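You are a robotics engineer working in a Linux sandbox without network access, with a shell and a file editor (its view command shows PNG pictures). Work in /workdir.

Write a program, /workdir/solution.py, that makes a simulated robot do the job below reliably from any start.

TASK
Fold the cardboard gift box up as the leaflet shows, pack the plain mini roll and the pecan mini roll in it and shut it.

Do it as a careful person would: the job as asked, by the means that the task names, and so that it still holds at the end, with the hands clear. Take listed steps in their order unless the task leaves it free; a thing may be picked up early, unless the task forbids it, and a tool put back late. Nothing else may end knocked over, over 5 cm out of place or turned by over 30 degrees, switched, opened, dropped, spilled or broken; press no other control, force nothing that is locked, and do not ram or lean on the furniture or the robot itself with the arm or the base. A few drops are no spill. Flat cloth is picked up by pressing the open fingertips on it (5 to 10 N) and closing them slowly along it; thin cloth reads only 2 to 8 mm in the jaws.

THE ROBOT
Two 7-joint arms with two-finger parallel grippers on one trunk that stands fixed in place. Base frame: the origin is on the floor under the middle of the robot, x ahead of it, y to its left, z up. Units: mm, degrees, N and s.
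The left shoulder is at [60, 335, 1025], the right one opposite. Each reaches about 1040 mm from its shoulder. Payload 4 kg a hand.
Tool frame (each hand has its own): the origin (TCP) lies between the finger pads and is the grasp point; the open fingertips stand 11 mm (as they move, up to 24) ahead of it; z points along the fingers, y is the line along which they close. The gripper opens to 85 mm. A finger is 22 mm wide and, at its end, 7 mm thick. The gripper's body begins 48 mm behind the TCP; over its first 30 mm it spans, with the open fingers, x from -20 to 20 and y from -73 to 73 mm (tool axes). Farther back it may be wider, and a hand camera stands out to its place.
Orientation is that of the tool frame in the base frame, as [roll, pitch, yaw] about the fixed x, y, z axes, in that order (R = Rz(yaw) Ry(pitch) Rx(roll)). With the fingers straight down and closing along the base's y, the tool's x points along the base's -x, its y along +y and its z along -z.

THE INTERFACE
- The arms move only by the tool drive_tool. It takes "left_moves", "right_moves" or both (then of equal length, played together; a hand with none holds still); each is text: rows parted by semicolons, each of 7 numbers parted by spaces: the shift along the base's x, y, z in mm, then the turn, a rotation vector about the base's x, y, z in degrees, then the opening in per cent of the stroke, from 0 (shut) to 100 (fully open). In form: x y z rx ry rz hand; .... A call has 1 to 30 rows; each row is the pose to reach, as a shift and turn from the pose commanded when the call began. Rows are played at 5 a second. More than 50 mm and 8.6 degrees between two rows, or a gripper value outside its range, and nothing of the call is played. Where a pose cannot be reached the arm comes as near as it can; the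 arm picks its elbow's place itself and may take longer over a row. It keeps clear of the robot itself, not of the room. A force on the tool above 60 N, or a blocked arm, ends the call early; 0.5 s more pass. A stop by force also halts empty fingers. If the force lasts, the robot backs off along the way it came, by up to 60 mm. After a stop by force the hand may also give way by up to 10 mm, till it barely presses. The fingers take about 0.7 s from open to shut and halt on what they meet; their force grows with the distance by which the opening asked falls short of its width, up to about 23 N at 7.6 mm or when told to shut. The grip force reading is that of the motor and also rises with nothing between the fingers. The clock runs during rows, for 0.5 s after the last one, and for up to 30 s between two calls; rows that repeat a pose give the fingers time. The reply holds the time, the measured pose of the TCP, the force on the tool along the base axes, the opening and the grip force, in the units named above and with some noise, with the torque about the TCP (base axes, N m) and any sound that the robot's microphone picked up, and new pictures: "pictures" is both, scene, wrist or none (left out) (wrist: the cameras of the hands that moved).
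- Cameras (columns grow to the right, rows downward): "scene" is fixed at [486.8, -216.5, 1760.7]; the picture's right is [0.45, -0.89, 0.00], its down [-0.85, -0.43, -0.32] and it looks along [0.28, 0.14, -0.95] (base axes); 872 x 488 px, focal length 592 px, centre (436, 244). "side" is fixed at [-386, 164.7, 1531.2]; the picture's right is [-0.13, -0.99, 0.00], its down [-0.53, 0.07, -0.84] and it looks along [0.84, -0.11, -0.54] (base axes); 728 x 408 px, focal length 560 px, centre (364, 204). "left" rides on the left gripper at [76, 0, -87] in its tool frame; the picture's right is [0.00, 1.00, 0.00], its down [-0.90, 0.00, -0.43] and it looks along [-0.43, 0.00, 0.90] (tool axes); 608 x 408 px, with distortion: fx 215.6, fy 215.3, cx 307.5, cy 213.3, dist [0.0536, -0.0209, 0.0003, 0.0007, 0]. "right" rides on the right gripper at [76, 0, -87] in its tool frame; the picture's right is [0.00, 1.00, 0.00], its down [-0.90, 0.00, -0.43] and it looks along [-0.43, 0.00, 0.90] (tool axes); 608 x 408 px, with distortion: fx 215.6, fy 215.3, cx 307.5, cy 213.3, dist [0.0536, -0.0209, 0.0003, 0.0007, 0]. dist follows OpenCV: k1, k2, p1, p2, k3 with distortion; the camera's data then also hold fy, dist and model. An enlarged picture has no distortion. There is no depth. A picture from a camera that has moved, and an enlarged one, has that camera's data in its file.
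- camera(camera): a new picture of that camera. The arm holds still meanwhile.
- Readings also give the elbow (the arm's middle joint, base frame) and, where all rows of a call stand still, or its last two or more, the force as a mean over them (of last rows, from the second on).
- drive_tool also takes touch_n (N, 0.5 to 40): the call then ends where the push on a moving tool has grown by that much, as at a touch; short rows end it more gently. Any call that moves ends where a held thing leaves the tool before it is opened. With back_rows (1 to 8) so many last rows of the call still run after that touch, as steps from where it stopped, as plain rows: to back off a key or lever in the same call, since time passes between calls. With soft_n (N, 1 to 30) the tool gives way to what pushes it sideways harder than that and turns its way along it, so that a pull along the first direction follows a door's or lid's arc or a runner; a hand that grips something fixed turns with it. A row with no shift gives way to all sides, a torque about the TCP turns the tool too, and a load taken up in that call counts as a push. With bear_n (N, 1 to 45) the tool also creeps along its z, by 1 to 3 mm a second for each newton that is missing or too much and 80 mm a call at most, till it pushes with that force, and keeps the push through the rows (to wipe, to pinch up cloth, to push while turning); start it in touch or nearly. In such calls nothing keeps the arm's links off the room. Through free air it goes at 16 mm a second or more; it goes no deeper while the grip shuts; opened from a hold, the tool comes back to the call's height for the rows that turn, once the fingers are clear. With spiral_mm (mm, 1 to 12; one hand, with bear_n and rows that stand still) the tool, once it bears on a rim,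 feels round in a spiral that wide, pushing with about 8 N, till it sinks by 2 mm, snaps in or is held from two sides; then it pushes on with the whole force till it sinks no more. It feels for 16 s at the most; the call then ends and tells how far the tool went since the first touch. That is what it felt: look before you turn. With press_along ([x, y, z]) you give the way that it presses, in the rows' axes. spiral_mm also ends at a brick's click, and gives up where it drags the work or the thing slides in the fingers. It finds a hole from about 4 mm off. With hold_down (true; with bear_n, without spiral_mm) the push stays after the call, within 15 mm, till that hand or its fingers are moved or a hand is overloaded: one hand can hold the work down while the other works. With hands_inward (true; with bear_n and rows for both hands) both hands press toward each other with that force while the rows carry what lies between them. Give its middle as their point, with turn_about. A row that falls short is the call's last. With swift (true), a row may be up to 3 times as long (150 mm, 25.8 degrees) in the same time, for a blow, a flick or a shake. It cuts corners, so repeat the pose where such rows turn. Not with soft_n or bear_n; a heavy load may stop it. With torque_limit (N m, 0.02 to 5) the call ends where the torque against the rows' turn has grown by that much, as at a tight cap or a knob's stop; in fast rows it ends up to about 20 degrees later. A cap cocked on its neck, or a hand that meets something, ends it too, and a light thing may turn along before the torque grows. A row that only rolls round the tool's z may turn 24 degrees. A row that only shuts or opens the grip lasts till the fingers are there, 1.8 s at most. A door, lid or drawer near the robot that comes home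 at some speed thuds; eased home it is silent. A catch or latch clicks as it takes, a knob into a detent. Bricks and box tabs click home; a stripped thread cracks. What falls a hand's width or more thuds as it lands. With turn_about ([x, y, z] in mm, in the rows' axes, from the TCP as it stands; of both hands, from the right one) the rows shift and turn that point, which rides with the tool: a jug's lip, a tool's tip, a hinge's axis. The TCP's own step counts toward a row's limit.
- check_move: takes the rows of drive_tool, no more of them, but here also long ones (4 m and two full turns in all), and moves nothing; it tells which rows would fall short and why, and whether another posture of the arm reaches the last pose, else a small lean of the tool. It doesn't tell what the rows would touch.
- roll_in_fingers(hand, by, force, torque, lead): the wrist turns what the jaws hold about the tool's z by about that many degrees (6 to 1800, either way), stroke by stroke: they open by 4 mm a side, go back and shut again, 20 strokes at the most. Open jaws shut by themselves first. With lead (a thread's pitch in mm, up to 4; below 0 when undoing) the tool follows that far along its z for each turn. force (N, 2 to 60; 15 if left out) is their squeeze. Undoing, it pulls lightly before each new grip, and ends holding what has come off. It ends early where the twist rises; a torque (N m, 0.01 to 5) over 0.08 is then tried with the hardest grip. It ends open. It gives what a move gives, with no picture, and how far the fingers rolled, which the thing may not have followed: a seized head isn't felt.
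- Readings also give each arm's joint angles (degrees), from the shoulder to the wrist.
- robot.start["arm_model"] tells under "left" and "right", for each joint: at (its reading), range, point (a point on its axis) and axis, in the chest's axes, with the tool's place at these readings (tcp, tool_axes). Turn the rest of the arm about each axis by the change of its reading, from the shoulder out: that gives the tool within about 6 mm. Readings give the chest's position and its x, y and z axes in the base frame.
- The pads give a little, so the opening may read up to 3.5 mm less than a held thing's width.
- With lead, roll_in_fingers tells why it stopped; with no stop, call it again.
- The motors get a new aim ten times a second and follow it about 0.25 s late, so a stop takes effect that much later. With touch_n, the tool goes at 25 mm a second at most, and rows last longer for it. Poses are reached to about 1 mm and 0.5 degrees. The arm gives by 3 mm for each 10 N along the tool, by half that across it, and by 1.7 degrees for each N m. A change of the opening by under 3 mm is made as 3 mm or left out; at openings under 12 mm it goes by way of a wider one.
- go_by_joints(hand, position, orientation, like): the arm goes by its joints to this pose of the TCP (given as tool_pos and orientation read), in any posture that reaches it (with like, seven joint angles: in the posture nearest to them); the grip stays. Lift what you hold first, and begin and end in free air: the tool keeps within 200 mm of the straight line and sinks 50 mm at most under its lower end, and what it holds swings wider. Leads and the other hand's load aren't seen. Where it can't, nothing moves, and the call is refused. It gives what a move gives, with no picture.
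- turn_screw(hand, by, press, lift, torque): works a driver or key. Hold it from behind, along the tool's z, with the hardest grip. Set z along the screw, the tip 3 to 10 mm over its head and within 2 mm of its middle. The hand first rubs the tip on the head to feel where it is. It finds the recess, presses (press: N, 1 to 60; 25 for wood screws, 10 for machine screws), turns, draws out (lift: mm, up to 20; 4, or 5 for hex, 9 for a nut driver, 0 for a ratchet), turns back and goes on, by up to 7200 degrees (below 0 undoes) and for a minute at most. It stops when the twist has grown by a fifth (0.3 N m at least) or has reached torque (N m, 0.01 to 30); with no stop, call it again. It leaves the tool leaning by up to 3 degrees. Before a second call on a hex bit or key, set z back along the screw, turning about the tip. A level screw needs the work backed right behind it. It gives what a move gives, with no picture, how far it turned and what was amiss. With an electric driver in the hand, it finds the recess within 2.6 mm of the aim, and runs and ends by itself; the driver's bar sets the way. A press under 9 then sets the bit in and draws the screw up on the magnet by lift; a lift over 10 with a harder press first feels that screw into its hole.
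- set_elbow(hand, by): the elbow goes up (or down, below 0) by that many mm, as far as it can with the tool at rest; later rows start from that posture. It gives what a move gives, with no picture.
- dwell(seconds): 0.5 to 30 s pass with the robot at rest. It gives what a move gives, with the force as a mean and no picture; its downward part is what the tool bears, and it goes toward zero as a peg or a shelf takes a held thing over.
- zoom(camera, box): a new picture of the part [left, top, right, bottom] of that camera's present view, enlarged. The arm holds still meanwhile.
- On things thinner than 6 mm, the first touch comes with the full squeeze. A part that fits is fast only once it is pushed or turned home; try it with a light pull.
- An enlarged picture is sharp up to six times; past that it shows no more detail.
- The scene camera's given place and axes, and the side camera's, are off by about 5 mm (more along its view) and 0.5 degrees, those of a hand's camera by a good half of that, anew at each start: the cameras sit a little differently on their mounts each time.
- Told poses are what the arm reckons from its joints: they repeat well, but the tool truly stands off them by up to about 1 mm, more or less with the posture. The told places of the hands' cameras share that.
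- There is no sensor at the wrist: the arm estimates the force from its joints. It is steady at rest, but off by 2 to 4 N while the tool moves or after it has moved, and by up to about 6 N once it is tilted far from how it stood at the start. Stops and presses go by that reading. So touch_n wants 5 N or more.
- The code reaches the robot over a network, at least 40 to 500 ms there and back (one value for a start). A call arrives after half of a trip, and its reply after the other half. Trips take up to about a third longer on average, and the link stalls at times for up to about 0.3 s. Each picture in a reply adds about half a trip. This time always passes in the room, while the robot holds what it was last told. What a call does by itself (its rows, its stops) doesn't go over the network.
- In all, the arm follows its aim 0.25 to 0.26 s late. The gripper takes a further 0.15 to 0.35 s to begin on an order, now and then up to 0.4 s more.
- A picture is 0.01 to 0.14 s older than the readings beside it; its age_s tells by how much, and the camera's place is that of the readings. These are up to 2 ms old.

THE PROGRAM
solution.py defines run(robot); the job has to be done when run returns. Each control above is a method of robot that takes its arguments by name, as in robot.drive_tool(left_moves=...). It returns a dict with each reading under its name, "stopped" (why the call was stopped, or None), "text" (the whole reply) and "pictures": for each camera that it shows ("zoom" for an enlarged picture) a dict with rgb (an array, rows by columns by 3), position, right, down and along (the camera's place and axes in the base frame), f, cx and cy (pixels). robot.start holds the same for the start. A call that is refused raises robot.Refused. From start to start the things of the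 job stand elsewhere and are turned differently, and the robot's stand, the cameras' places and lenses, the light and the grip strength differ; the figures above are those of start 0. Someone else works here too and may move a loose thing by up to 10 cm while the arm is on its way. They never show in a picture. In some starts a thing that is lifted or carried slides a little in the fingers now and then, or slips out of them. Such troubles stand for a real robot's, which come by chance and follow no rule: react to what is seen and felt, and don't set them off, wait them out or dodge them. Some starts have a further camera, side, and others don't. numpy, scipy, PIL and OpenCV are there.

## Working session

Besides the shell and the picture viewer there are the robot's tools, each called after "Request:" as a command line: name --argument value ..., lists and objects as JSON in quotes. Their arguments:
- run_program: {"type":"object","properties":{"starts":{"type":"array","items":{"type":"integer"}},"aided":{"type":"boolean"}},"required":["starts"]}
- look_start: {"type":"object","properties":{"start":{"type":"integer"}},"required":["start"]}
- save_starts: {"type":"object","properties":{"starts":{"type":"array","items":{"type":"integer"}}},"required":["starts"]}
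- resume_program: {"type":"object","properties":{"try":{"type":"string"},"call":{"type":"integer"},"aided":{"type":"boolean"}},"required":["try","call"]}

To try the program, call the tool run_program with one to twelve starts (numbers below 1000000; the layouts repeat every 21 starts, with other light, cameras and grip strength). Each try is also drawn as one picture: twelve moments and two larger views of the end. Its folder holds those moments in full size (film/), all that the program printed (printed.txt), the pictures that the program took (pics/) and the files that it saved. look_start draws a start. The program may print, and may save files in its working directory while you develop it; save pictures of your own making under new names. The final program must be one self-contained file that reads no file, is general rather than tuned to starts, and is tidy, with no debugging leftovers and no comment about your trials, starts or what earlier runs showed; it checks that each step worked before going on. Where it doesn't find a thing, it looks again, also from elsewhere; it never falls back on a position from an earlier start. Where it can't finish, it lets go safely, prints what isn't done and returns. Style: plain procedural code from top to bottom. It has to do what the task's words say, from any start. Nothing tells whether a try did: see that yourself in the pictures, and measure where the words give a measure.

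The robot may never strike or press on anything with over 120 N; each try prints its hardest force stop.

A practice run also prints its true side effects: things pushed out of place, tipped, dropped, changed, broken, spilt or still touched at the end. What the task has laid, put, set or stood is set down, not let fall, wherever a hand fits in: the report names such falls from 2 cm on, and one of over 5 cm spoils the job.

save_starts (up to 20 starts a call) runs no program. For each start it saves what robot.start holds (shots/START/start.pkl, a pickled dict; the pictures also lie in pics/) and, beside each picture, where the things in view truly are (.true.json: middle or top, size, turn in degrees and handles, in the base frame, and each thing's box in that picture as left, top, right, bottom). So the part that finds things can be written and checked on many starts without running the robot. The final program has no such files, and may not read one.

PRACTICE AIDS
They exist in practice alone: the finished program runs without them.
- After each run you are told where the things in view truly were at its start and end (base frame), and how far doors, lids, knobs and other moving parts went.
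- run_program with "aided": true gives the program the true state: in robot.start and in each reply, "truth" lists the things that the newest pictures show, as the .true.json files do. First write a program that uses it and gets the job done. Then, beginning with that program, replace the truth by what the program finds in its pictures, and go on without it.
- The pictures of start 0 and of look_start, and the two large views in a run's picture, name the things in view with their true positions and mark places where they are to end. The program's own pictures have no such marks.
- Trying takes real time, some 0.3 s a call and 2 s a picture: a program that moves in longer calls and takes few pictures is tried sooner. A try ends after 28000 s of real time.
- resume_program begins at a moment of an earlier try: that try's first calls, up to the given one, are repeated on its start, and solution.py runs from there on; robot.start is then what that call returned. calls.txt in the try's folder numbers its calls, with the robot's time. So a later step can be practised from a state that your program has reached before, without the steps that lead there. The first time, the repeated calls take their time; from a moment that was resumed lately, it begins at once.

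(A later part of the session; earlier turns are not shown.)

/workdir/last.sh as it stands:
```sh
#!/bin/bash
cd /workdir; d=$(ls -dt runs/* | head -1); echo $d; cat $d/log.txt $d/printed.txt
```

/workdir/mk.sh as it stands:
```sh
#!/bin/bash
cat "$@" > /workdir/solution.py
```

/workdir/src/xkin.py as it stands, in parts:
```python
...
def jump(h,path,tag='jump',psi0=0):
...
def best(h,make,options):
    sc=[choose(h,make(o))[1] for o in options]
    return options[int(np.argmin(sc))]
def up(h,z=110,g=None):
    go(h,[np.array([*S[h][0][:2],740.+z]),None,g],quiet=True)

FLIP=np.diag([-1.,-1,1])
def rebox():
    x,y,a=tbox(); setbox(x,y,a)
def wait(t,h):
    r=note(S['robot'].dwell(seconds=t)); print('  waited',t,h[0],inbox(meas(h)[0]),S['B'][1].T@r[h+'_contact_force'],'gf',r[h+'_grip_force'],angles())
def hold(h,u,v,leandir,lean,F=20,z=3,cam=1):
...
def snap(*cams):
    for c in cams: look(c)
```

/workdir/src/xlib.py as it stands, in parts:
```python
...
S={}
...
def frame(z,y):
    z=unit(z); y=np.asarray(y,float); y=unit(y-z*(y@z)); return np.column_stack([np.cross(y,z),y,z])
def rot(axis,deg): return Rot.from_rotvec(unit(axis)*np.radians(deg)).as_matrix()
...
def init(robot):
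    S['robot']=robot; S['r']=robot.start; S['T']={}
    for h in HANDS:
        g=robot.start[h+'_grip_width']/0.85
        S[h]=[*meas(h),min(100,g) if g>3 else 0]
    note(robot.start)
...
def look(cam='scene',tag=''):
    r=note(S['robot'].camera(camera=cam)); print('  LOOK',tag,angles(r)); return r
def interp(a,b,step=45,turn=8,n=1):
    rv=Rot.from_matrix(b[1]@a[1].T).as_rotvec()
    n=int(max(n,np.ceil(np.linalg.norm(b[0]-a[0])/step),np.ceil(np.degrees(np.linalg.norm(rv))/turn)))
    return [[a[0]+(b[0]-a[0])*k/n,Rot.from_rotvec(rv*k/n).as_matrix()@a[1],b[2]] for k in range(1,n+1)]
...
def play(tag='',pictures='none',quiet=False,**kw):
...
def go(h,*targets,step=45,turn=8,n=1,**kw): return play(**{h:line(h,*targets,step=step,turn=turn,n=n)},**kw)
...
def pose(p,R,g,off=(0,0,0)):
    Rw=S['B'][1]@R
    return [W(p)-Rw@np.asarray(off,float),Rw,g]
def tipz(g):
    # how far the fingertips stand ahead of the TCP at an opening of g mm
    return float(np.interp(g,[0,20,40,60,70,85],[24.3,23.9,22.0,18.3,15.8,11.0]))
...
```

```bash
cd /workdir; cat src/e11.py; echo ------; cat src/e12.py; echo ------; cat src/e13.py; ls tries 2>/dev/null | tail -8
```

```text
def corner(th,sq):
    t=np.radians(th)
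    if th<90: return np.array([49.3*np.cos(t)+1.5*np.sin(t)-sq, 1.5+49.3*np.sin(t)-1.5*np.cos(t)-np.interp(th,[0,30,60],[0,4,8])])
    return np.array([43*np.cos(t)+1.5*np.sin(t)-sq,1.5+43*np.sin(t)-1.5*np.cos(t)])
def side(h,sgn,name,v=-30):
    rebox()
    w=70
    R=rot([0,sgn,0],3.5)@frame([0,0,-1],[-1,0,0])
    off=(0,sgn*np.sign(R[0,1])*w/2,tipz(w))
    P=lambda c: pose([sgn*(84+c[0]),v,c[1]],R,w/0.85,off)
    jump(h,[P(c) for c in ([54,100],[54,0],[-30,40])])
    go(h,P([54,6]),quiet=True)
    go(h,P([54,-1.5]),P([49,-1.5]),n=2,tag='near')
    inw=[float(t) for t in -sgn*S['B'][1][:,0]]
    p=S[h][0]
    play(**{h:[[p+[0,0,z],S[h][1],S[h][2]] for z in (0,0,0,0,0,2,4,7,10,13,16,19,22,25,28,31)]},bear_n=15,press_along=inw,tag='bear')
    rebox()
    S[h][0]=S[h][0]+4*np.array(inw)
    go(h,P(corner(55,1)),P(corner(75,0)),P(corner(100,0)),n=2,tag='100')
    sync(h)
    go(h,P(corner(118,1)),P(corner(133,1)),n=2,tag='133')
    wait(5,h)
    go(h,P(corner(100,-3)),P(corner(70,-6)),n=2,tag='back')
    up(h,130)
def ear(h,su,sv,name,peak=148):
    rebox()
    def make(f):
        R0=frame([0,0,-1],[-1,0,0])@f
        def P(a,g,z=35,du=0,r=36):
            Q=rot([0,0,su*sv],a)
            return pose(np.array([su*(84+du),sv*58.2,z])+Q@[0,sv*r,0],Q@R0,g/0.85,(0,0,24.3))
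        return P
    def path(P): return [P(0,30,100,7),P(0,30,35,7)]+[P(a,0) for a in np.linspace(0,peak,11)]
    P=make(best(h,lambda f:path(make(f)),[np.eye(3),FLIP]))
    jump(h,path(P))
    go(h,P(0,30,35,7),quiet=True)
    go(h,P(0,0,35,2),n=4,tag='pinch')
    play(**{h:[P(a,0) for a in np.linspace(0,peak,20)]},tag='ear')
    wait(4,h)
    play(**{h:[P(a,0) for a in np.linspace(peak,86,9)]},tag='back')
    go(h,P(86,24),n=3,tag='open')
    up(h,110)
def run(robot):
    init(robot)
    rebox()
    hold('left',0,45,[0,1],35,F=30)
    look('scene')
    side('right',-1,'LS')
    side('right',1,'RS')
    up('left',130)
    look('scene')
    rebox()
    hold('left',0,185,[0,1],35,F=20)
    ear('right',1,-1,'RFE')
    ear('right',-1,-1,'LFE')
    ear('right',1,1,'RBE')
    ear('right',-1,1,'LBE')
    up('left',130)
    snap('scene','right')
------
def strip(fw,wt,iw,r=46.3,out=1.5):
    """(v,z) of a point on the outer face of the inner wall, and the wall's direction"""
    p=np.array([-61.6,1.5]); a=0
    for L,t in ((49,fw),(6.6,wt),(r,iw)):
        a+=np.radians(t); d=np.array([-np.cos(a),np.sin(a)]); p=p+L*d
    return p+out*np.array([-d[1],d[0]]),d
def run(robot):
    init(robot)
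    h='right'
    go(h,[S[h][0]+[0,-150,30],None,None],quiet=True)
    look('scene'); rebox()
    hold('left',0,50,[0,1],35,F=30,cam=-1)
    w=70
    def make(f):
        R=rot([1,0,0],3.5)@frame([0,0,-1],[0,1,0])@f
        off=(0,-np.sign(R[1,1])*w/2,tipz(w))
        return lambda c: pose([0,c[0],c[1]],R,w/0.85,off)
    P=make(best(h,lambda f:[make(f)(c) for c in ([-168,100],[-168,0],[-90,80])],[np.eye(3),FLIP]))
    jump(h,[P(c) for c in ([-168,100],[-168,0],[-90,80])])
    go(h,P([-168,6]),quiet=True)
    go(h,P([-168,-1.5]),P([-163,-1.5]),n=2,tag='near')
    inw=[float(t) for t in S['B'][1][:,1]]
    p=S[h][0]
    play(**{h:[[p+[0,0,z],S[h][1],S[h][2]] for z in (0,0,0,0,0,2,4,7,10,13,16,19,22,25,28,31,34,37,40,43,46,49,52)]},bear_n=15,press_along=inw,tag='bear')
    wait(3,h)
    go(h,[S[h][0]-25*np.array(inw),None,None],tag='back')
    up(h,110)
    rebox()
    R=frame([0,0,-1],[-1,0,0]); assert R[1,0]<0
    Q=lambda c: pose([0,c[0]-11,c[1]],R,0,(0,0,24.3))
    jump(h,[Q(c) for c in ([-172,100],[-172,5],[-63,35])])
    go(h,Q([-172,6]),quiet=True)
    def C(a,c=96): return Q([-61.6-c*np.cos(np.radians(a)),1.5+c*np.sin(np.radians(a))-13])
    go(h,C(10.5),tag='c10')
    for a in (25,40,55,75):
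        go(h,C(a-7),C(a),quiet=True)
    go(h,Q([-62,85]),tag='a')
    go(h,Q([-39,86]),tag='upright')
    wait(3,h)
    snap('right')
    for wt,iw,r in ((40,14,38),(60,14,38),(76,14,38),(92,20,36),(92,40,33),(92,60,33),(90,75,34),(90,90,35)):
        c,d=strip(90,wt,iw,r=r); t=wt+iw
        go(h,Q(c+[11*(1+np.clip((t-90)/20,-1,1))+(1 if t<170 else -1),0]),n=2,tag='t%d'%t,quiet=t<160)
    go(h,Q([-60+22,16]),n=2,tag='home')
    go(h,Q([-61+22,11]),n=2,tag='down')
    go(h,Q([-62+22,6]),n=2,tag='down')
    go(h,Q([-40+22,14]),n=3,tag='off')
    up(h,120); up('left',130)
    snap('right')
------
def run(robot):
    init(robot)
    h='right'
    rebox()
    v=S['B'][1][:,1]
    p=S[h][0]
    go(h,[p-v*1-[0,0,5],None,None],n=2,tag='down')
    go(h,[p-v*2-[0,0,10],None,None],n=2,tag='down')
    go(h,[p+v*15-[0,0,8],None,None],n=2,tag='off')
    up(h,120); sync('left'); up('left',150)
    snap('right')
```

```bash
cd /workdir; ls runs | tail -8; tail -8 runs/027*/calls.txt; ls runs/027*/pics runs/027*/film; cat runs/027*/log.txt
```

```text
020_start0
021_start0
022_start9
023_start9
024_start9
025_start9
026_start9
027_start9
102 225.0 s drive_tool
103 226.3 s drive_tool
104 227.4 s drive_tool
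105 228.4 s drive_tool
106 229.5 s drive_tool
107 230.7 s drive_tool
108 232.0 s drive_tool
109 232.1 s camera
runs/027_start9/film:
00_163s.png
01_177s.png
02_177s.png
03_186s.png
04_196s.png
05_196s.png
06_206s.png
07_206s.png
08_217s.png
09_229s.png
10_229s.png
11_232s.png

runs/027_start9/pics:
137_right.json
137_right.png
down t=227.4 | r tcp[  0.1 -42.5  37.9] err[1.  0.2 3.2] F[-2.2  7.3  8.8] w0.0 gf12.9   box(456 -204 741 y-30 t0) IW=111 WT=69 FW=90 LBE=86 LFE=90 RBE=86 RFE=90 LS=88 RS=88
down t=228.4 | r tcp[ -0.2 -42.2  36.3] err[1.4 1.4 6.6] F[-4.3  7.5 16.3] w0.0 gf12.8  ['heard: click, click'] box(456 -204 741 y-30 t0) IW=99 WT=82 FW=90 LBE=86 LFE=90 RBE=86 RFE=90 LS=89 RS=89
off t=229.5 | r tcp[ -1.  -31.2  30.5] err[-2.2 -3.3 -1.2] F[-1.9 -0.4 -2.1] w0.0 gf17.6   box(456 -204 741 y-30 t0) IW=97 FW=90 WT=82 LBE=86 RBE=86 LFE=90 RFE=90 LS=89 RS=89
  LOOK  box(455 -203 742 y-30 t0) WT=82 IW=97 FW=90 RFE=90 LFE=90 LBE=86 RBE=86 RS=89 LS=89
```

View /workdir/my/leaf.png

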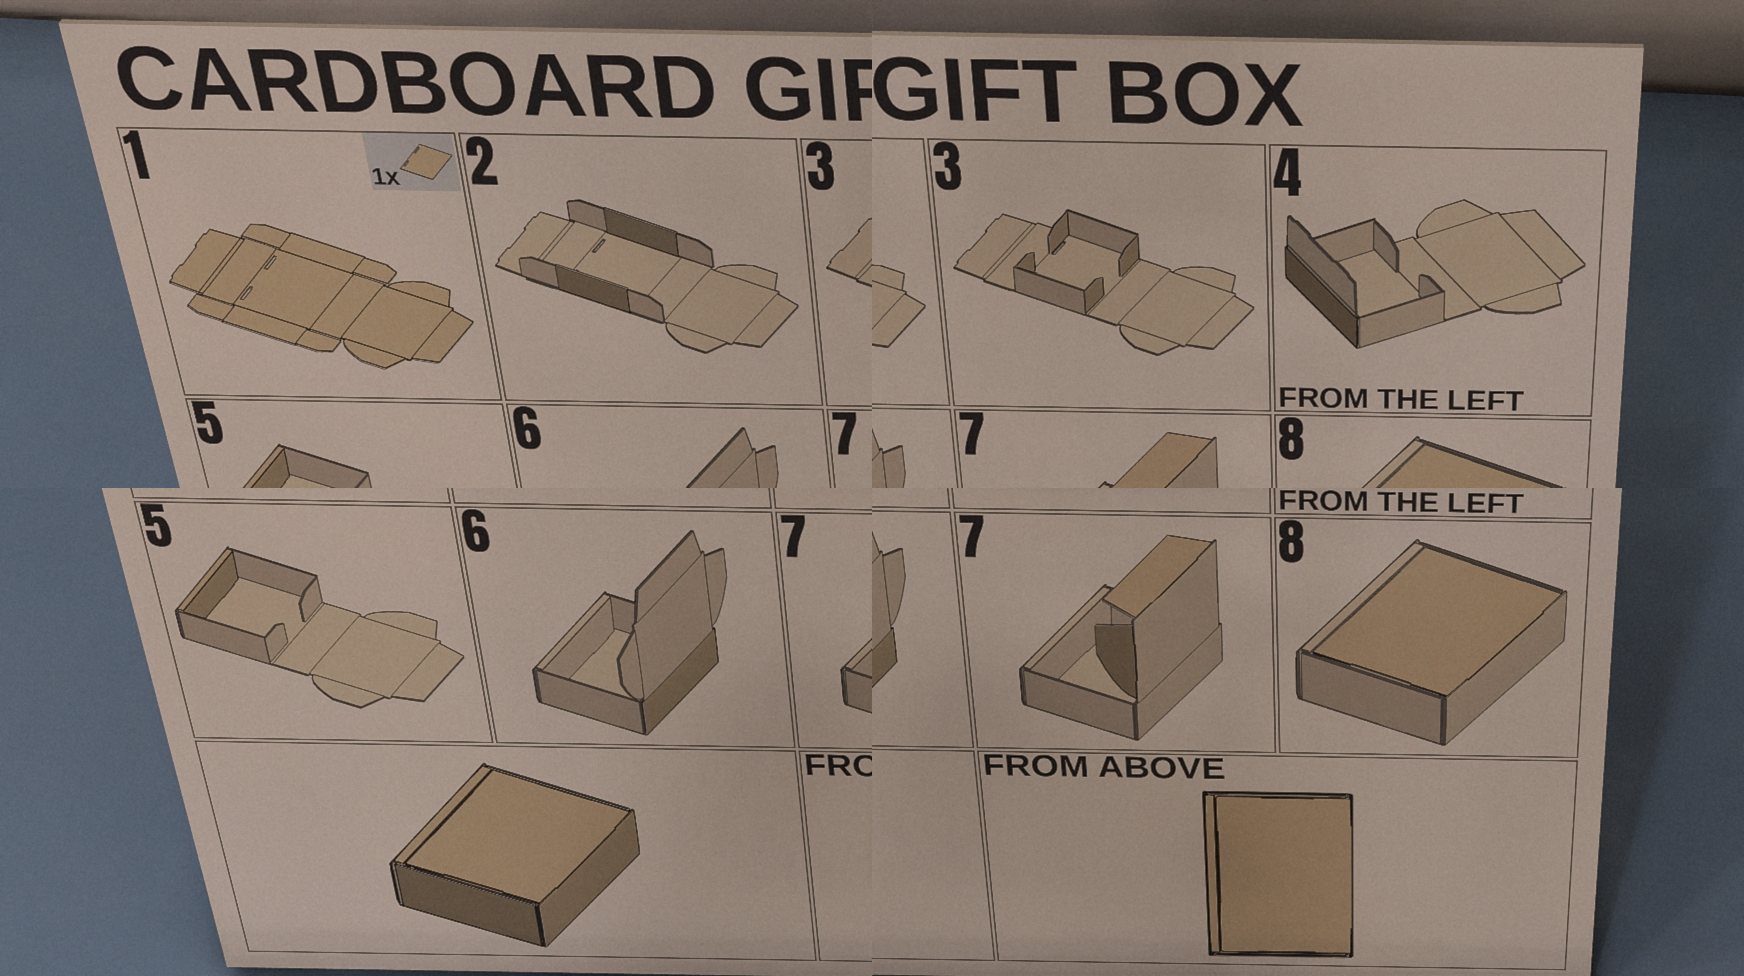

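View /workdir/my/map.png

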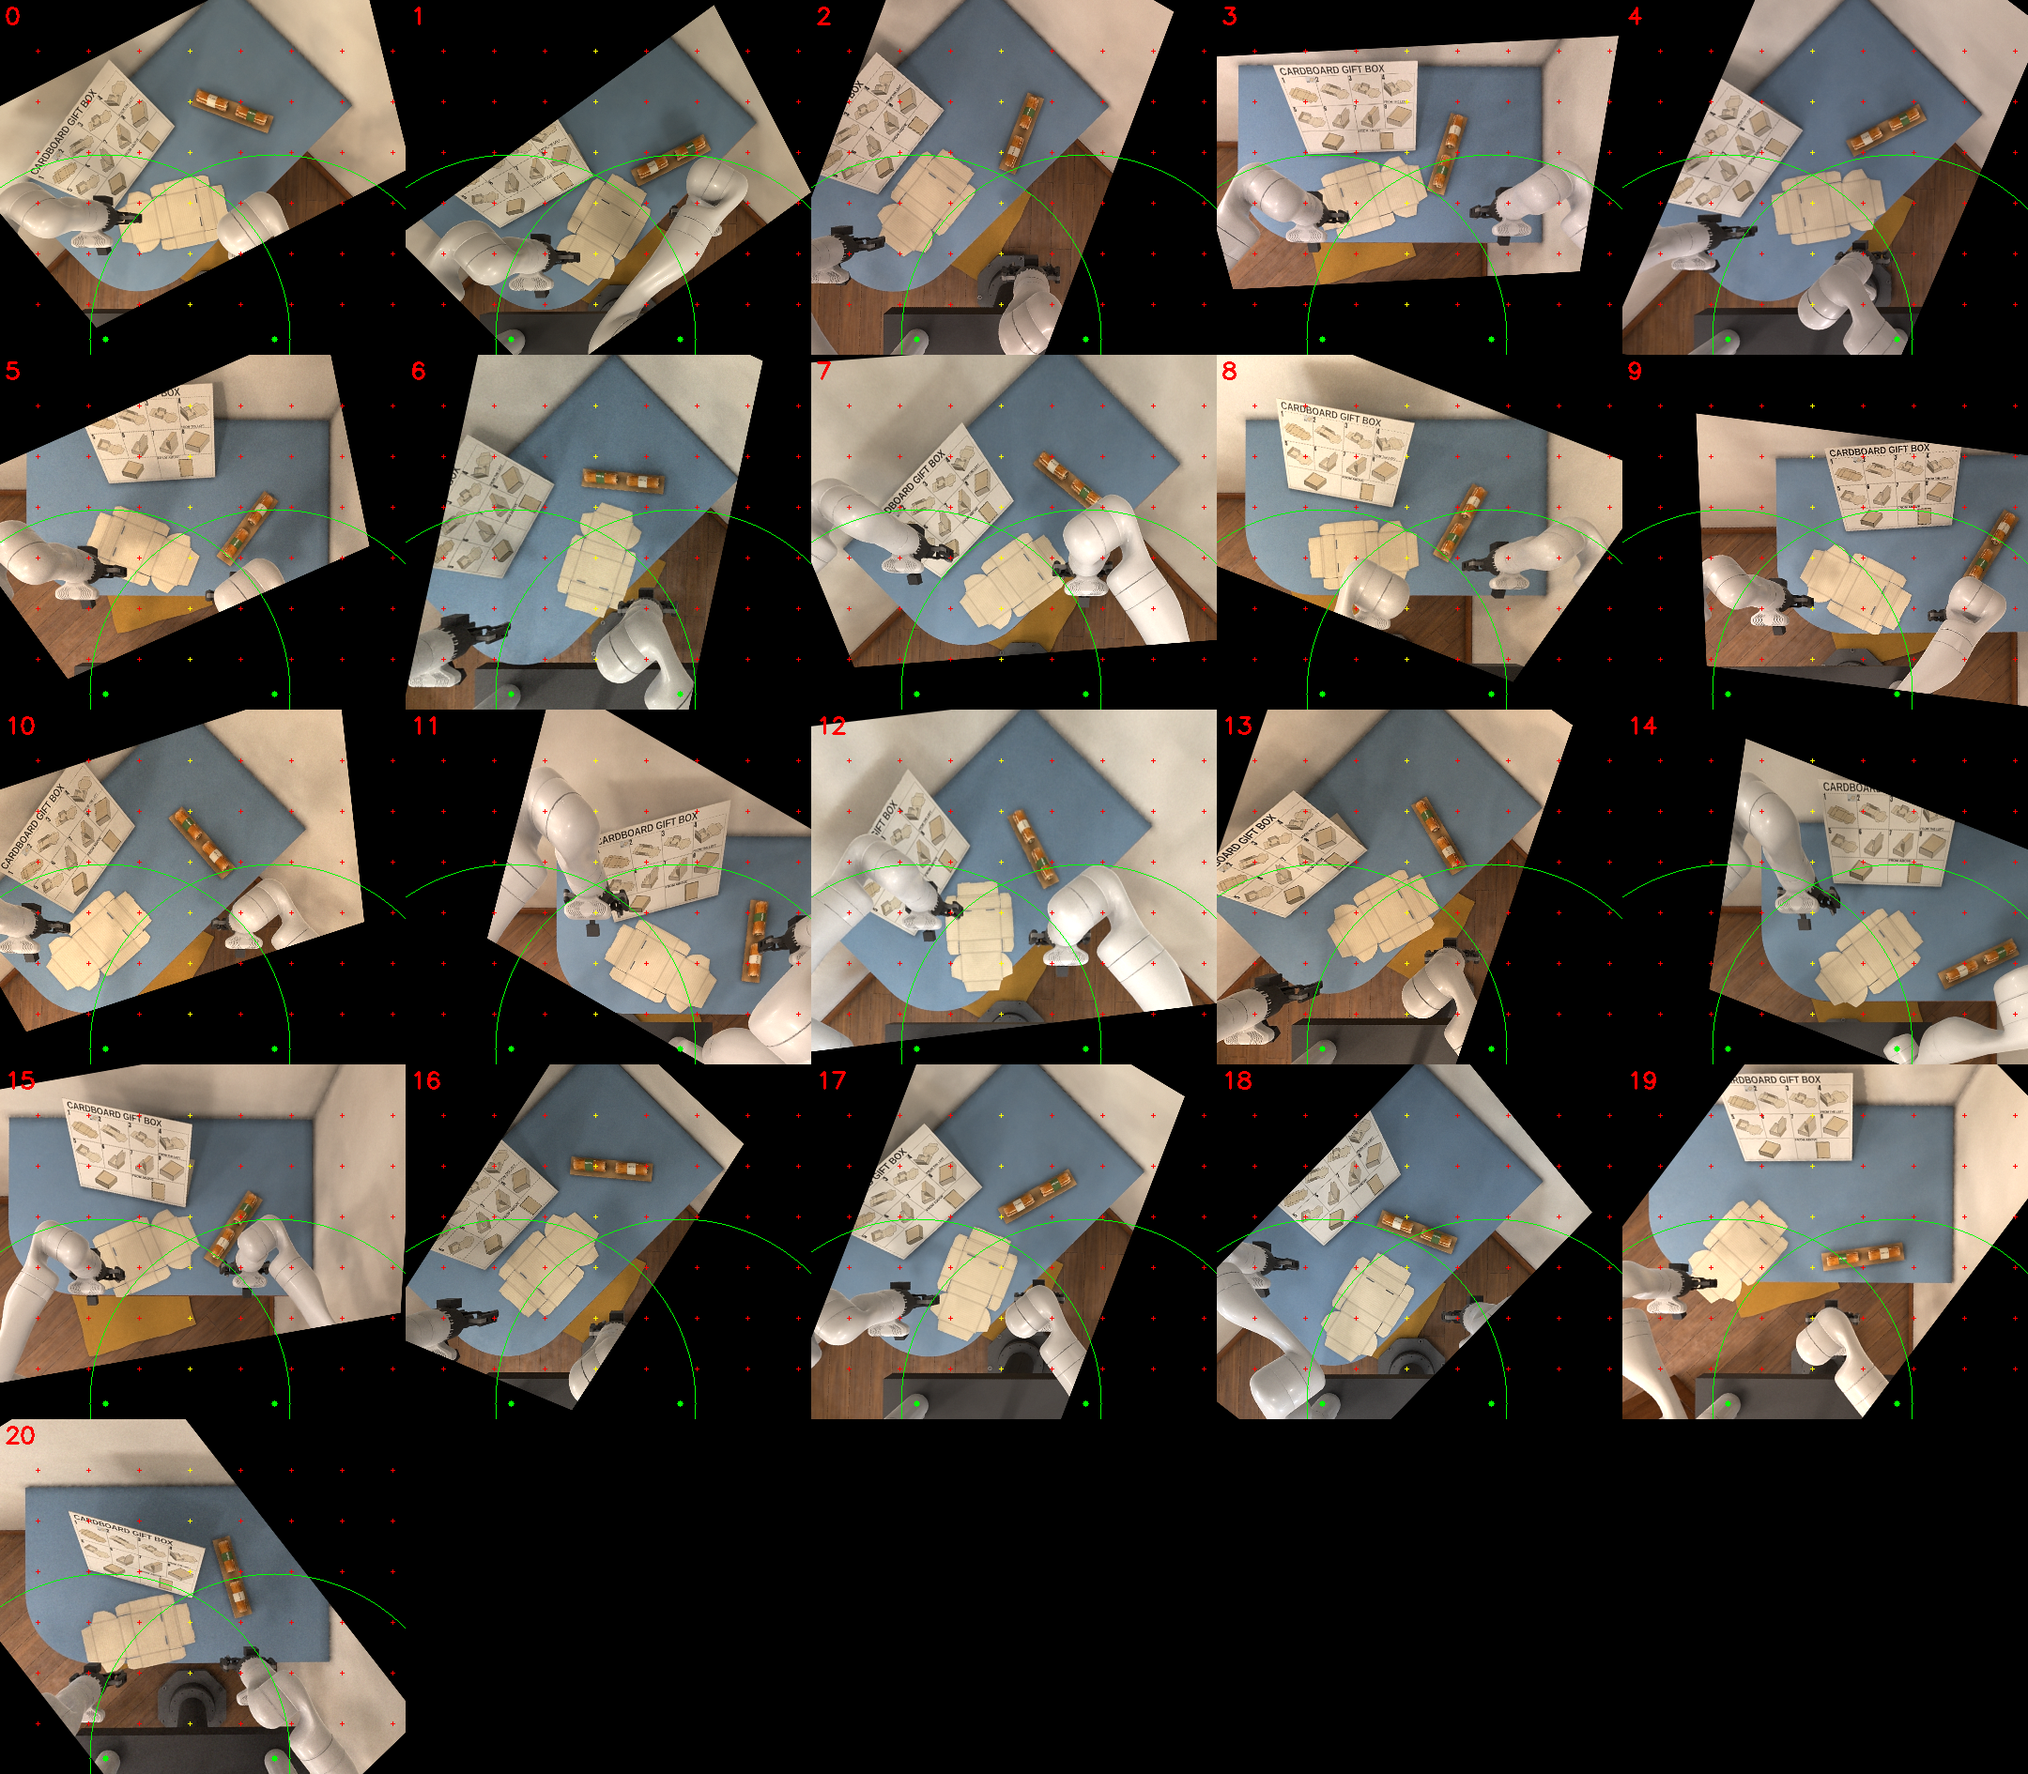

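```bash
cd /workdir; cat > src/e14.py <<'E'
def arcpt(L,th,sq=0):
    t=np.radians(th)
    if th<90: return np.array([L*np.cos(t)+1.5*np.sin(t)-sq, 1.5+L*np.sin(t)-1.5*np.cos(t)-np.interp(th,[0,30,60],[0,4,8])])
    r=L-7
    return np.array([r*np.cos(t)+1.5*np.sin(t)-sq,1.5+r*np.sin(t)-1.5*np.cos(t)])
def flapfold(h,o,out,L,name,peak=175):
    """o: point on hinge (u,v); out: unit outward direction"""
    out=np.array([*out,0.]); o=np.array([*o,0.]); ax=np.cross([0,0,1],out)
    def make(f):
        R=rot(ax,3.5)@frame([0,0,-1],out)@f
        s=np.sign(R[:,1]@out)
        return lambda c,w=70: pose(o+out*c[0]+[0,0,c[1]],R,w/0.85,(0,s*w/2,tipz(w)))
    path=lambda P:[P(c) for c in ([L+5,100],[L+5,0],[-30,30])]
    P=make(best(h,lambda f:path(make(f)),[np.eye(3),FLIP]))
    jump(h,path(P))
    go(h,P([L+5,6]),quiet=True)
    go(h,P([L+5,-1.5]),P([L,-1.5]),n=2,tag='near')
    inw=[float(t) for t in -S['B'][1]@out]
    p=S[h][0]
    play(**{h:[[p+[0,0,z],S[h][1],S[h][2]] for z in (0,0,0,0,0,2,4,7,10,13,16,19,22,25,27)]},bear_n=15,press_along=inw,tag='bear')
    S[h][0]=S[h][0]+4*np.array(inw)
    play(**{h:[P(arcpt(L,a,1),w) for a,w in ((48,70),(55,70),(65,65),(75,55),(85,45),(95,35),(105,25),(115,15),(125,15))]},tag='125')
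    play(**{h:[P(arcpt(L,a,1),15) for a in np.linspace(130,160,6)]},tag='160')
    play(**{h:[P([-(L-12),z],15) for z in (10,7,4,1)]},tag='flat')
    wait(5,h)
    go(h,P([-(L-12),20],15),P([-20,45],15),n=2,tag='back')
    up(h,130)
def run(robot):
    init(robot)
    look('scene'); rebox()
    hold('left',0,135,[0,-1],35,F=30,cam=-1)
    flapfold('right',(0,223.8),(0,1),42.2,'FL')
    look('scene')
    up('left',130)
    hold('left',0,195,[0,1],35,F=30,cam=-1)
    flapfold('right',(79.5,183),(1,0),41,'RW')
    flapfold('right',(-79.5,183),(-1,0),41,'LW')
    up('left',130)
    snap('scene','right')
E
./mk.sh src/xlib.py src/xkin.py src/e14.py
```

```text
(no output)
```

Request:
resume_program --try "027_start9" --call 109 --aided true

```text
start 9: the program crashed; ended at 271 s after 21 calls; force stops 0; side effects: none; picture: runs/028_start9/film.png
truly, at the start (base frame, mm): cardboard gift box middle [453.0, -201.0, 741.0], turned -28.0 degrees; plain mini roll middle [692.0, -737.0, 767.0], turned 148.0 degrees; cardboard gift box inside top [453.0, -199.0, 743.0], turned -28.0 degrees; pecan mini roll middle [557.0, -652.0, 767.0], turned 148.0 degrees; cardboard gift box left back ear middle [397.0, -74.0, 741.0], turned to 0.0 degrees (shut 90.0, open 0.0); cardboard gift box left lid wing middle [446.0, -5.0, 741.0], turned to 0.0 degrees (shut 90.0, open 0.0); cardboard gift box left side middle [356.0, -150.0, 741.0], turned to 0.0 degrees (shut 90.0, open 0.0); cardboard gift box back wall middle [493.0, -124.0, 741.0], turned to -0.0 degrees (shut 90.0, open 0.0); cardboard gift box lid middle [531.0, -53.0, 741.0], turned to -0.0 degrees (shut 90.0, open 0.0); cardboard gift box lid flap middle [566.0, 15.0, 741.0], turned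 to 0.0 degrees (shut 90.0, open 0.0); cardboard gift box inner wall middle [387.0, -326.0, 741.0], turned to -0.0 degrees (shut 90.0, open 0.0); cardboard gift box left front ear middle [316.0, -227.0, 741.0], turned to -0.0 degrees (shut 90.0, open 0.0); cardboard gift box wall top middle [399.0, -302.0, 741.0], turned to -0.0 degrees (shut 90.0, open 0.0); cardboard gift box right lid wing middle [618.0, -95.0, 741.0], turned to 0.0 degrees (shut 90.0, open 0.0); cardboard gift box front wall middle [412.0, -277.0, 741.0], turned to -0.0 degrees (shut 90.0, open 0.0); cardboard gift box right back ear middle [588.0, -175.0, 741.0], turned to 0.0 degrees (shut 90.0, open 0.0)
truly, at the end (base frame, mm): cardboard gift box middle [456.0, -209.0, 742.0], turned -28.0 degrees; plain mini roll middle [692.0, -737.0, 767.0], turned 148.0 degrees; cardboard gift box inside top [457.0, -207.0, 743.0], turned -28.0 degrees; pecan mini roll middle [557.0, -652.0, 767.0], turned 148.0 degrees; cardboard gift box lid flap middle [560.0, -15.0, 761.0], turned to 102.2 degrees (shut 90.0, open 0.0); cardboard gift box lid middle [536.0, -61.0, 742.0], turned to 0.1 degrees (shut 90.0, open 0.0); cardboard gift box left back ear middle [435.0, -128.0, 767.0], turned to 85.6 degrees (shut 90.0, open 0.0); cardboard gift box right back ear middle [535.0, -183.0, 767.0], turned to 85.9 degrees (shut 90.0, open 0.0); cardboard gift box back wall middle [497.0, -133.0, 742.0], turned to -0.1 degrees (shut 90.0, open 0.0); cardboard gift box right lid wing middle [623.0, -105.0, 742.0], turned to 0.4 degrees (shut 90.0, open 0.0); cardboard gift box left lid wing middle [451.0, -13.0, 742.0], turned to 0.4 degrees (shut 90.0, open 0.0); cardboard gift box left side middle [382.0,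 -168.0, 766.0], turned to 88.8 degrees (shut 90.0, open 0.0); cardboard gift box right side middle [531.0, -249.0, 766.0], turned to 88.8 degrees (shut 90.0, open 0.0); cardboard gift box wall top middle [428.0, -260.0, 791.0], turned to 81.6 degrees (shut 90.0, open 0.0); cardboard gift box inner wall middle [430.0, -257.0, 767.0], turned to 97.5 degrees (shut 90.0, open 0.0); cardboard gift box front wall middle [427.0, -263.0, 766.0], turned to 89.5 degrees (shut 90.0, open 0.0)
truly, parts that move: cardboard gift box left back ear turns from 90 (shut) to 0 (open) degrees: 0 at the start, 0 to 85.6 on the way, 85.6 at the end; cardboard gift box left lid wing turns from 90 (shut) to 0 (open) degrees: 0 at the start, 0 to 0.4 on the way, 0.4 at the end; cardboard gift box left side turns from 90 (shut) to 0 (open) degrees: 0 at the start, 0 to 88.8 on the way, 88.8 at the end; cardboard gift box back wall turns from 90 (shut) to 0 (open) degrees: -0 at the start, -0.2 to 0.4 on the way, -0.1 at the end; cardboard gift box lid turns from 90 (shut) to 0 (open) degrees: -0 at the start, -0.5 to 8.5 on the way, 0.1 at the end; cardboard gift box lid flap turns from 90 (shut) to 0 (open) degrees: 0 at the start, 0 to 172 on the way, 102.2 at the end; cardboard gift box inner wall turns from 90 (shut) to 0 (open) degrees: -0 at the start, -0 to 111.6 on the way, 97.5 at the end; cardboard gift box left front ear turns from 90 (shut) to 0 (open) degrees: -0 at the start, -0 to -0 on the way, -0 at the end
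Traceback (most recent call last):
  File "solution.py", line 207, in run
    hold('left',0,195,[0,1],35,F=30,cam=-1)
    ~~~~^^^^^^^^^^^^^^^^^^^^^^^^^^^^^^^^^^^
  File "solution.py", line 168, in hold
    jump(h,path)
    ~~~~^^^^^^^^
  File "solution.py", line 142, in jump
    play(**{h:[[S[h][0],rot(S[h][1][:,2],d7*i/k)@S[h][1],g] for i in range(1,k+1)]},quiet=True)
    ~~~~^^^^^^^^^^^^^^^^^^^^^^^^^^^^^^^^^^^^^^^^^^^^^^^^^^^^^^^^^^^^^^^^^^^^^^^^^^^^^^^^^^^^^^^
  File "solution.py", line 50, in play
    r=note(S['robot'].drive_tool(**{h+'_moves':rows(h,P[h][i:i+30]) for h in P},pictures=pictures if i+30>=n else 'none',**kw))
           ~~~~~~~~~~~~~~~~~~~~~^^^^^^^^^^^^^^^^^^^^^^^^^^^^^^^^^^^^^^^^^^^^^^^^^^^^^^^^^^^^^^^^^^^^^^^^^^^^^^^^^^^^^^^^^^^^^^
Refused: row 1 steps farther than a row can; nothing moved
```

```bash
cd /workdir; ./last.sh | sed 's/ [LR][FB]E=[0-9]*//g'
```

```text
runs/028_start9
  LOOK  box(455 -203 742 y-30 t0) WT=82 IW=97 FW=90 RS=89 LS=89
REFUSED it found no way there; nothing moved from [ 48.  54.  32.  70. 117. -76.  70.] to [57. 65.  0. 38. 31. 94. 60.] margin 22.9332602737681
rows t=237.5 | l tcp[ -0.3 111.6 135.9] err[ -9.4 -15.9  -0.3] F[-0.6  0.8  3. ] w0.0 gf17.1  ['left hand out of reach, approached as far as the arm can: row 14 (row 14: the arm would meet the other arm; short by 2.0 mm and 3.0 degrees)'] box(455 -203 742 y-30 t0) WT=82 IW=97 FW=90 RS=89 LS=89
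hold t=240.4 | l tcp[ -0.7 111.1  28.2] err[-10.  -16.1  14. ] F[-8.1  2.9 26.9] w0.0 gf13.2   box(455 -203 741 y-30 t0) WT=82 IW=97 FW=90 RS=89 LS=89
 t=243.3 | r tcp[  1.3 -30.9 118.9] err[0.2 0.5 0.2] F[-0.7  1.4 -0.3] w70.1 gf0.1  ['right hand out of reach, approached as far as the arm can: row 1 (row 1: the arm would meet the other arm; short by 0.0 mm and 5.0 degrees)'] box(455 -203 741 y-30 t0) WT=82 IW=97 FW=90 RS=89 LS=89
jump right 3.8s margin 44 reach 646 psi 0 q [ 34.  53.  -0.  59.   2.  72. -64.] dq 1 err [0.1 0.4 0.2] 
near t=249.9 | r tcp[ -0.6 233.5  18.1] err[0.2 1.6 1.7] F[-1.6  0.7  1.5] w70.4 gf1.2   box(456 -203 742 y-30 t0) LS=89 RS=89 IW=97 WT=82 FW=90
bear t=253.6 | r tcp[ -1.1 219.6  47.2] err[ -7.  -10.2   3.8] F[-2.1 12.6 -1.5] w73.0 gf6.8   box(457 -210 741 y-29 t0) FL=12 LID=8 LS=89 RS=89 IW=98 WT=82 FW=90
125 t=256.1 | r tcp[  0.6 193.3  53.8] err[-1.7 -4.2 -1.8] F[-2.3  0.3  4.4] w16.3 gf0.2   box(457 -210 742 y-29 t0) FL=131 LS=89 RS=89 IW=98 WT=82 FW=90
160 t=258.0 | r tcp[  1.  179.   36.7] err[-1.7 -5.  -2.7] F[-1.6 -0.4  2.8] w16.0 gf0.0   box(457 -210 742 y-29 t0) FL=163 LS=89 RS=89 IW=98 WT=82 FW=90
flat t=260.1 | r tcp[  1.2 185.7  26.7] err[ 0.1 -2.2  1.3] F[-2.2  1.   8.1] w17.9 gf1.9   box(457 -210 742 y-29 t0) FL=172 LS=89 RS=89 IW=98 WT=82 FW=90
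  waited 5 r [  1.2 185.7  26.7] [-2.2  1.   8.2] gf 2.4 box(457 -210 742 y-29 t0) FL=172 LS=89 RS=89 IW=98 WT=82 FW=90
back t=267.4 | r tcp[  0.1 193.8  66.5] err[-1.9 -3.5 -2.9] F[-2.2  0.  -1.4] w14.4 gf0.3   box(457 -210 742 y-29 t0) FL=103 LS=89 RS=89 IW=98 WT=82 FW=90
  LOOK  box(457 -210 742 y-29 t0) FL=102 LS=89 RS=89 IW=98 WT=82 FW=90
Traceback (most recent call last):
  File "solution.py", line 207, in run
    hold('left',0,195,[0,1],35,F=30,cam=-1)
    ~~~~^^^^^^^^^^^^^^^^^^^^^^^^^^^^^^^^^^^
  File "solution.py", line 168, in hold
    jump(h,path)
    ~~~~^^^^^^^^
  File "solution.py", line 142, in jump
    play(**{h:[[S[h][0],rot(S[h][1][:,2],d7*i/k)@S[h][1],g] for i in range(1,k+1)]},quiet=True)
    ~~~~^^^^^^^^^^^^^^^^^^^^^^^^^^^^^^^^^^^^^^^^^^^^^^^^^^^^^^^^^^^^^^^^^^^^^^^^^^^^^^^^^^^^^^^
  File "solution.py", line 50, in play
    r=note(S['robot'].drive_tool(**{h+'_moves':rows(h,P[h][i:i+30]) for h in P},pictures=pictures if i+30>=n else 'none',**kw))
           ~~~~~~~~~~~~~~~~~~~~~^^^^^^^^^^^^^^^^^^^^^^^^^^^^^^^^^^^^^^^^^^^^^^^^^^^^^^^^^^^^^^^^^^^^^^^^^^^^^^^^^^^^^^^^^^^^^^
Refused: row 1 steps farther than a row can; nothing moved
```

```bash
cd /workdir; tail -3 runs/028*/calls.txt; python - <<'E'
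import re
s=open('src/e14.py').read()
s=s[:s.index('def run(robot)')]
open('src/xfold.py','w').write(s)
open('src/e15.py','w').write('''def run(robot):
    init(robot)
    look('scene'); rebox()
    go('right',[np.array([420,-450,1000.]),None,None],quiet=True)
    go('left',[np.array([480,150,1000.]),None,None],quiet=True)
    hold('left',0,170,[0,1],35,F=30,cam=1)
    flapfold('right',(79.5,183),(1,0),41,'RW')
    flapfold('right',(-79.5,183),(-1,0),41,'LW')
    up('left',130)
    snap('scene','right')
''')
E
./mk.sh src/xlib.py src/xkin.py src/xfold.py src/e15.py
```

```text
126 269.2 s drive_tool
127 269.4 s camera
128 270.8 s drive_tool
```

Request:
resume_program --try "028_start9" --call 130 --aided true

```text
refused: call: 1 to 128 in that try
```

```bash
cd /workdir; cat > last.sh <<'E'
#!/bin/bash
cd /workdir; d=$(ls -dt runs/* | head -1); echo $d $(tail -1 $d/calls.txt); cat $d/log.txt | sed -E "s/ (${1:-XX})=[-0-9]*//g"; tail -4 $d/printed.txt
E
./last.sh '[LR][FB]E|IW|WT|FW'
```

```text
runs/028_start9 128 270.8 s drive_tool
  LOOK  box(455 -203 742 y-30 t0) RS=89 LS=89
REFUSED it found no way there; nothing moved from [ 48.  54.  32.  70. 117. -76.  70.] to [57. 65.  0. 38. 31. 94. 60.] margin 22.9332602737681
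rows t=237.5 | l tcp[ -0.3 111.6 135.9] err[ -9.4 -15.9  -0.3] F[-0.6  0.8  3. ] w0.0 gf17.1  ['left hand out of reach, approached as far as the arm can: row 14 (row 14: the arm would meet the other arm; short by 2.0 mm and 3.0 degrees)'] box(455 -203 742 y-30 t0) RS=89 LS=89
hold t=240.4 | l tcp[ -0.7 111.1  28.2] err[-10.  -16.1  14. ] F[-8.1  2.9 26.9] w0.0 gf13.2   box(455 -203 741 y-30 t0) RS=89 LS=89
 t=243.3 | r tcp[  1.3 -30.9 118.9] err[0.2 0.5 0.2] F[-0.7  1.4 -0.3] w70.1 gf0.1  ['right hand out of reach, approached as far as the arm can: row 1 (row 1: the arm would meet the other arm; short by 0.0 mm and 5.0 degrees)'] box(455 -203 741 y-30 t0) RS=89 LS=89
jump right 3.8s margin 44 reach 646 psi 0 q [ 34.  53.  -0.  59.   2.  72. -64.] dq 1 err [0.1 0.4 0.2] 
near t=249.9 | r tcp[ -0.6 233.5  18.1] err[0.2 1.6 1.7] F[-1.6  0.7  1.5] w70.4 gf1.2   box(456 -203 742 y-30 t0) LS=89 RS=89
bear t=253.6 | r tcp[ -1.1 219.6  47.2] err[ -7.  -10.2   3.8] F[-2.1 12.6 -1.5] w73.0 gf6.8   box(457 -210 741 y-29 t0) FL=12 LID=8 LS=89 RS=89
125 t=256.1 | r tcp[  0.6 193.3  53.8] err[-1.7 -4.2 -1.8] F[-2.3  0.3  4.4] w16.3 gf0.2   box(457 -210 742 y-29 t0) FL=131 LS=89 RS=89
160 t=258.0 | r tcp[  1.  179.   36.7] err[-1.7 -5.  -2.7] F[-1.6 -0.4  2.8] w16.0 gf0.0   box(457 -210 742 y-29 t0) FL=163 LS=89 RS=89
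flat t=260.1 | r tcp[  1.2 185.7  26.7] err[ 0.1 -2.2  1.3] F[-2.2  1.   8.1] w17.9 gf1.9   box(457 -210 742 y-29 t0) FL=172 LS=89 RS=89
  waited 5 r [  1.2 185.7  26.7] [-2.2  1.   8.2] gf 2.4 box(457 -210 742 y-29 t0) FL=172 LS=89 RS=89
back t=267.4 | r tcp[  0.1 193.8  66.5] err[-1.9 -3.5 -2.9] F[-2.2  0.  -1.4] w14.4 gf0.3   box(457 -210 742 y-29 t0) FL=103 LS=89 RS=89
  LOOK  box(457 -210 742 y-29 t0) FL=102 LS=89 RS=89
           ~~~~~~~~~~~~^^
Refused: row 1 steps farther than a row can; nothing moved
```

Request:
resume_program --try "028_start9" --call 128 --aided true

```text
start 9: the program crashed; ended at 324 s after 27 calls; force stops 2, the hardest at 66 N; side effects: gift box lid is still touched; picture: runs/029_start9/film.png
truly, at the start (base frame, mm): cardboard gift box middle [453.0, -201.0, 741.0], turned -28.0 degrees; plain mini roll middle [692.0, -737.0, 767.0], turned 148.0 degrees; cardboard gift box inside top [453.0, -199.0, 743.0], turned -28.0 degrees; pecan mini roll middle [557.0, -652.0, 767.0], turned 148.0 degrees; cardboard gift box left back ear middle [397.0, -74.0, 741.0], turned to 0.0 degrees (shut 90.0, open 0.0); cardboard gift box left lid wing middle [446.0, -5.0, 741.0], turned to 0.0 degrees (shut 90.0, open 0.0); cardboard gift box left side middle [356.0, -150.0, 741.0], turned to 0.0 degrees (shut 90.0, open 0.0); cardboard gift box back wall middle [493.0, -124.0, 741.0], turned to -0.0 degrees (shut 90.0, open 0.0); cardboard gift box lid middle [531.0, -53.0, 741.0], turned to -0.0 degrees (shut 90.0, open 0.0); cardboard gift box lid flap middle [566.0, 15.0, 741.0], turned to 0.0 degrees (shut 90.0, open 0.0); cardboard gift box inner wall middle [387.0, -326.0, 741.0], turned to -0.0 degrees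 (shut 90.0, open 0.0); cardboard gift box left front ear middle [316.0, -227.0, 741.0], turned to -0.0 degrees (shut 90.0, open 0.0); cardboard gift box wall top middle [399.0, -302.0, 741.0], turned to -0.0 degrees (shut 90.0, open 0.0); cardboard gift box right lid wing middle [618.0, -95.0, 741.0], turned to 0.0 degrees (shut 90.0, open 0.0); cardboard gift box front wall middle [412.0, -277.0, 741.0], turned to -0.0 degrees (shut 90.0, open 0.0); cardboard gift box right back ear middle [588.0, -175.0, 741.0], turned to 0.0 degrees (shut 90.0, open 0.0)
truly, at the end (base frame, mm): cardboard gift box middle [456.0, -187.0, 742.0], turned -29.0 degrees; plain mini roll middle [692.0, -737.0, 767.0], turned 148.0 degrees; cardboard gift box inside top [457.0, -185.0, 743.0], turned -29.0 degrees; pecan mini roll middle [557.0, -652.0, 767.0], turned 148.0 degrees; cardboard gift box lid middle [536.0, -40.0, 741.0], turned to 0.0 degrees (shut 90.0, open 0.0); cardboard gift box left lid wing middle [452.0, 9.0, 742.0], turned to 0.8 degrees (shut 90.0, open 0.0); cardboard gift box lid flap middle [561.0, 6.0, 761.0], turned to 101.6 degrees (shut 90.0, open 0.0); cardboard gift box back wall middle [498.0, -111.0, 741.0], turned to -0.0 degrees (shut 90.0, open 0.0); cardboard gift box right lid wing middle [623.0, -84.0, 742.0], turned to 0.9 degrees (shut 90.0, open 0.0); cardboard gift box left back ear middle [435.0, -106.0, 767.0], turned to 85.4 degrees (shut 90.0, open 0.0); cardboard gift box right back ear middle [535.0, -161.0, 767.0], turned to 85.7 degrees (shut 90.0, open 0.0); cardboard gift box left side middle [382.0, -146.0, 766.0], turned to 88.8 degrees (shut 90.0, open 0.0); cardboard gift box right side middle [531.0, -227.0, 766.0], turned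 to 88.8 degrees (shut 90.0, open 0.0); cardboard gift box inner wall middle [430.0, -235.0, 767.0], turned to 97.5 degrees (shut 90.0, open 0.0); cardboard gift box wall top middle [428.0, -238.0, 791.0], turned to 81.6 degrees (shut 90.0, open 0.0); cardboard gift box front wall middle [427.0, -241.0, 766.0], turned to 89.5 degrees (shut 90.0, open 0.0)
truly, parts that move: cardboard gift box left back ear turns from 90 (shut) to 0 (open) degrees: 0 at the start, 0 to 85.6 on the way, 85.4 at the end; cardboard gift box left lid wing turns from 90 (shut) to 0 (open) degrees: 0 at the start, 0 to 0.8 on the way, 0.8 at the end; cardboard gift box left side turns from 90 (shut) to 0 (open) degrees: 0 at the start, 0 to 88.8 on the way, 88.8 at the end; cardboard gift box back wall turns from 90 (shut) to 0 (open) degrees: -0 at the start, -0.2 to 0.2 on the way, -0 at the end; cardboard gift box lid turns from 90 (shut) to 0 (open) degrees: -0 at the start, -0.3 to 8.3 on the way, 0 at the end; cardboard gift box lid flap turns from 90 (shut) to 0 (open) degrees: 0 at the start, 0 to 172 on the way, 101.6 at the end; cardboard gift box inner wall turns from 90 (shut) to 0 (open) degrees: -0 at the start, -0 to 97.5 on the way, 97.5 at the end; cardboard gift box left front ear turns from 90 (shut) to 0 (open) degrees: -0 at the start, -0 to 89.6 on the way, 89.6 at the end
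Traceback (most recent call last):
  File "solution.py", line 207, in run
    flapfold('right',(-79.5,183),(-1,0),41,'LW')
    ~~~~~~~~^^^^^^^^^^^^^^^^^^^^^^^^^^^^^^^^^^^^
  File "solution.py", line 194, in flapfold
    play(**{h:[P(arcpt(L,a,1),w) for a,w in ((48,70),(55,70),(65,65),(75,55),(85,45),(95,35),(105,25),(115,15),(125,15))]},tag='125')
    ~~~~^^^^^^^^^^^^^^^^^^^^^^^^^^^^^^^^^^^^^^^^^^^^^^^^^^^^^^^^^^^^^^^^^^^^^^^^^^^^^^^^^^^^^^^^^^^^^^^^^^^^^^^^^^^^^^^^^^^^^^^^^^^^^
  File "solution.py", line 50, in play
    r=note(S['robot'].drive_tool(**{h+'_moves':rows(h,P[h][i:i+30]) for h in P},pictures=pictures if i+30>=n else 'none',**kw))
           ~~~~~~~~~~~~~~~~~~~~~^^^^^^^^^^^^^^^^^^^^^^^^^^^^^^^^^^^^^^^^^^^^^^^^^^^^^^^^^^^^^^^^^^^^^^^^^^^^^^^^^^^^^^^^^^^^^^
Refused: row 1 steps farther than a row can; nothing moved
```

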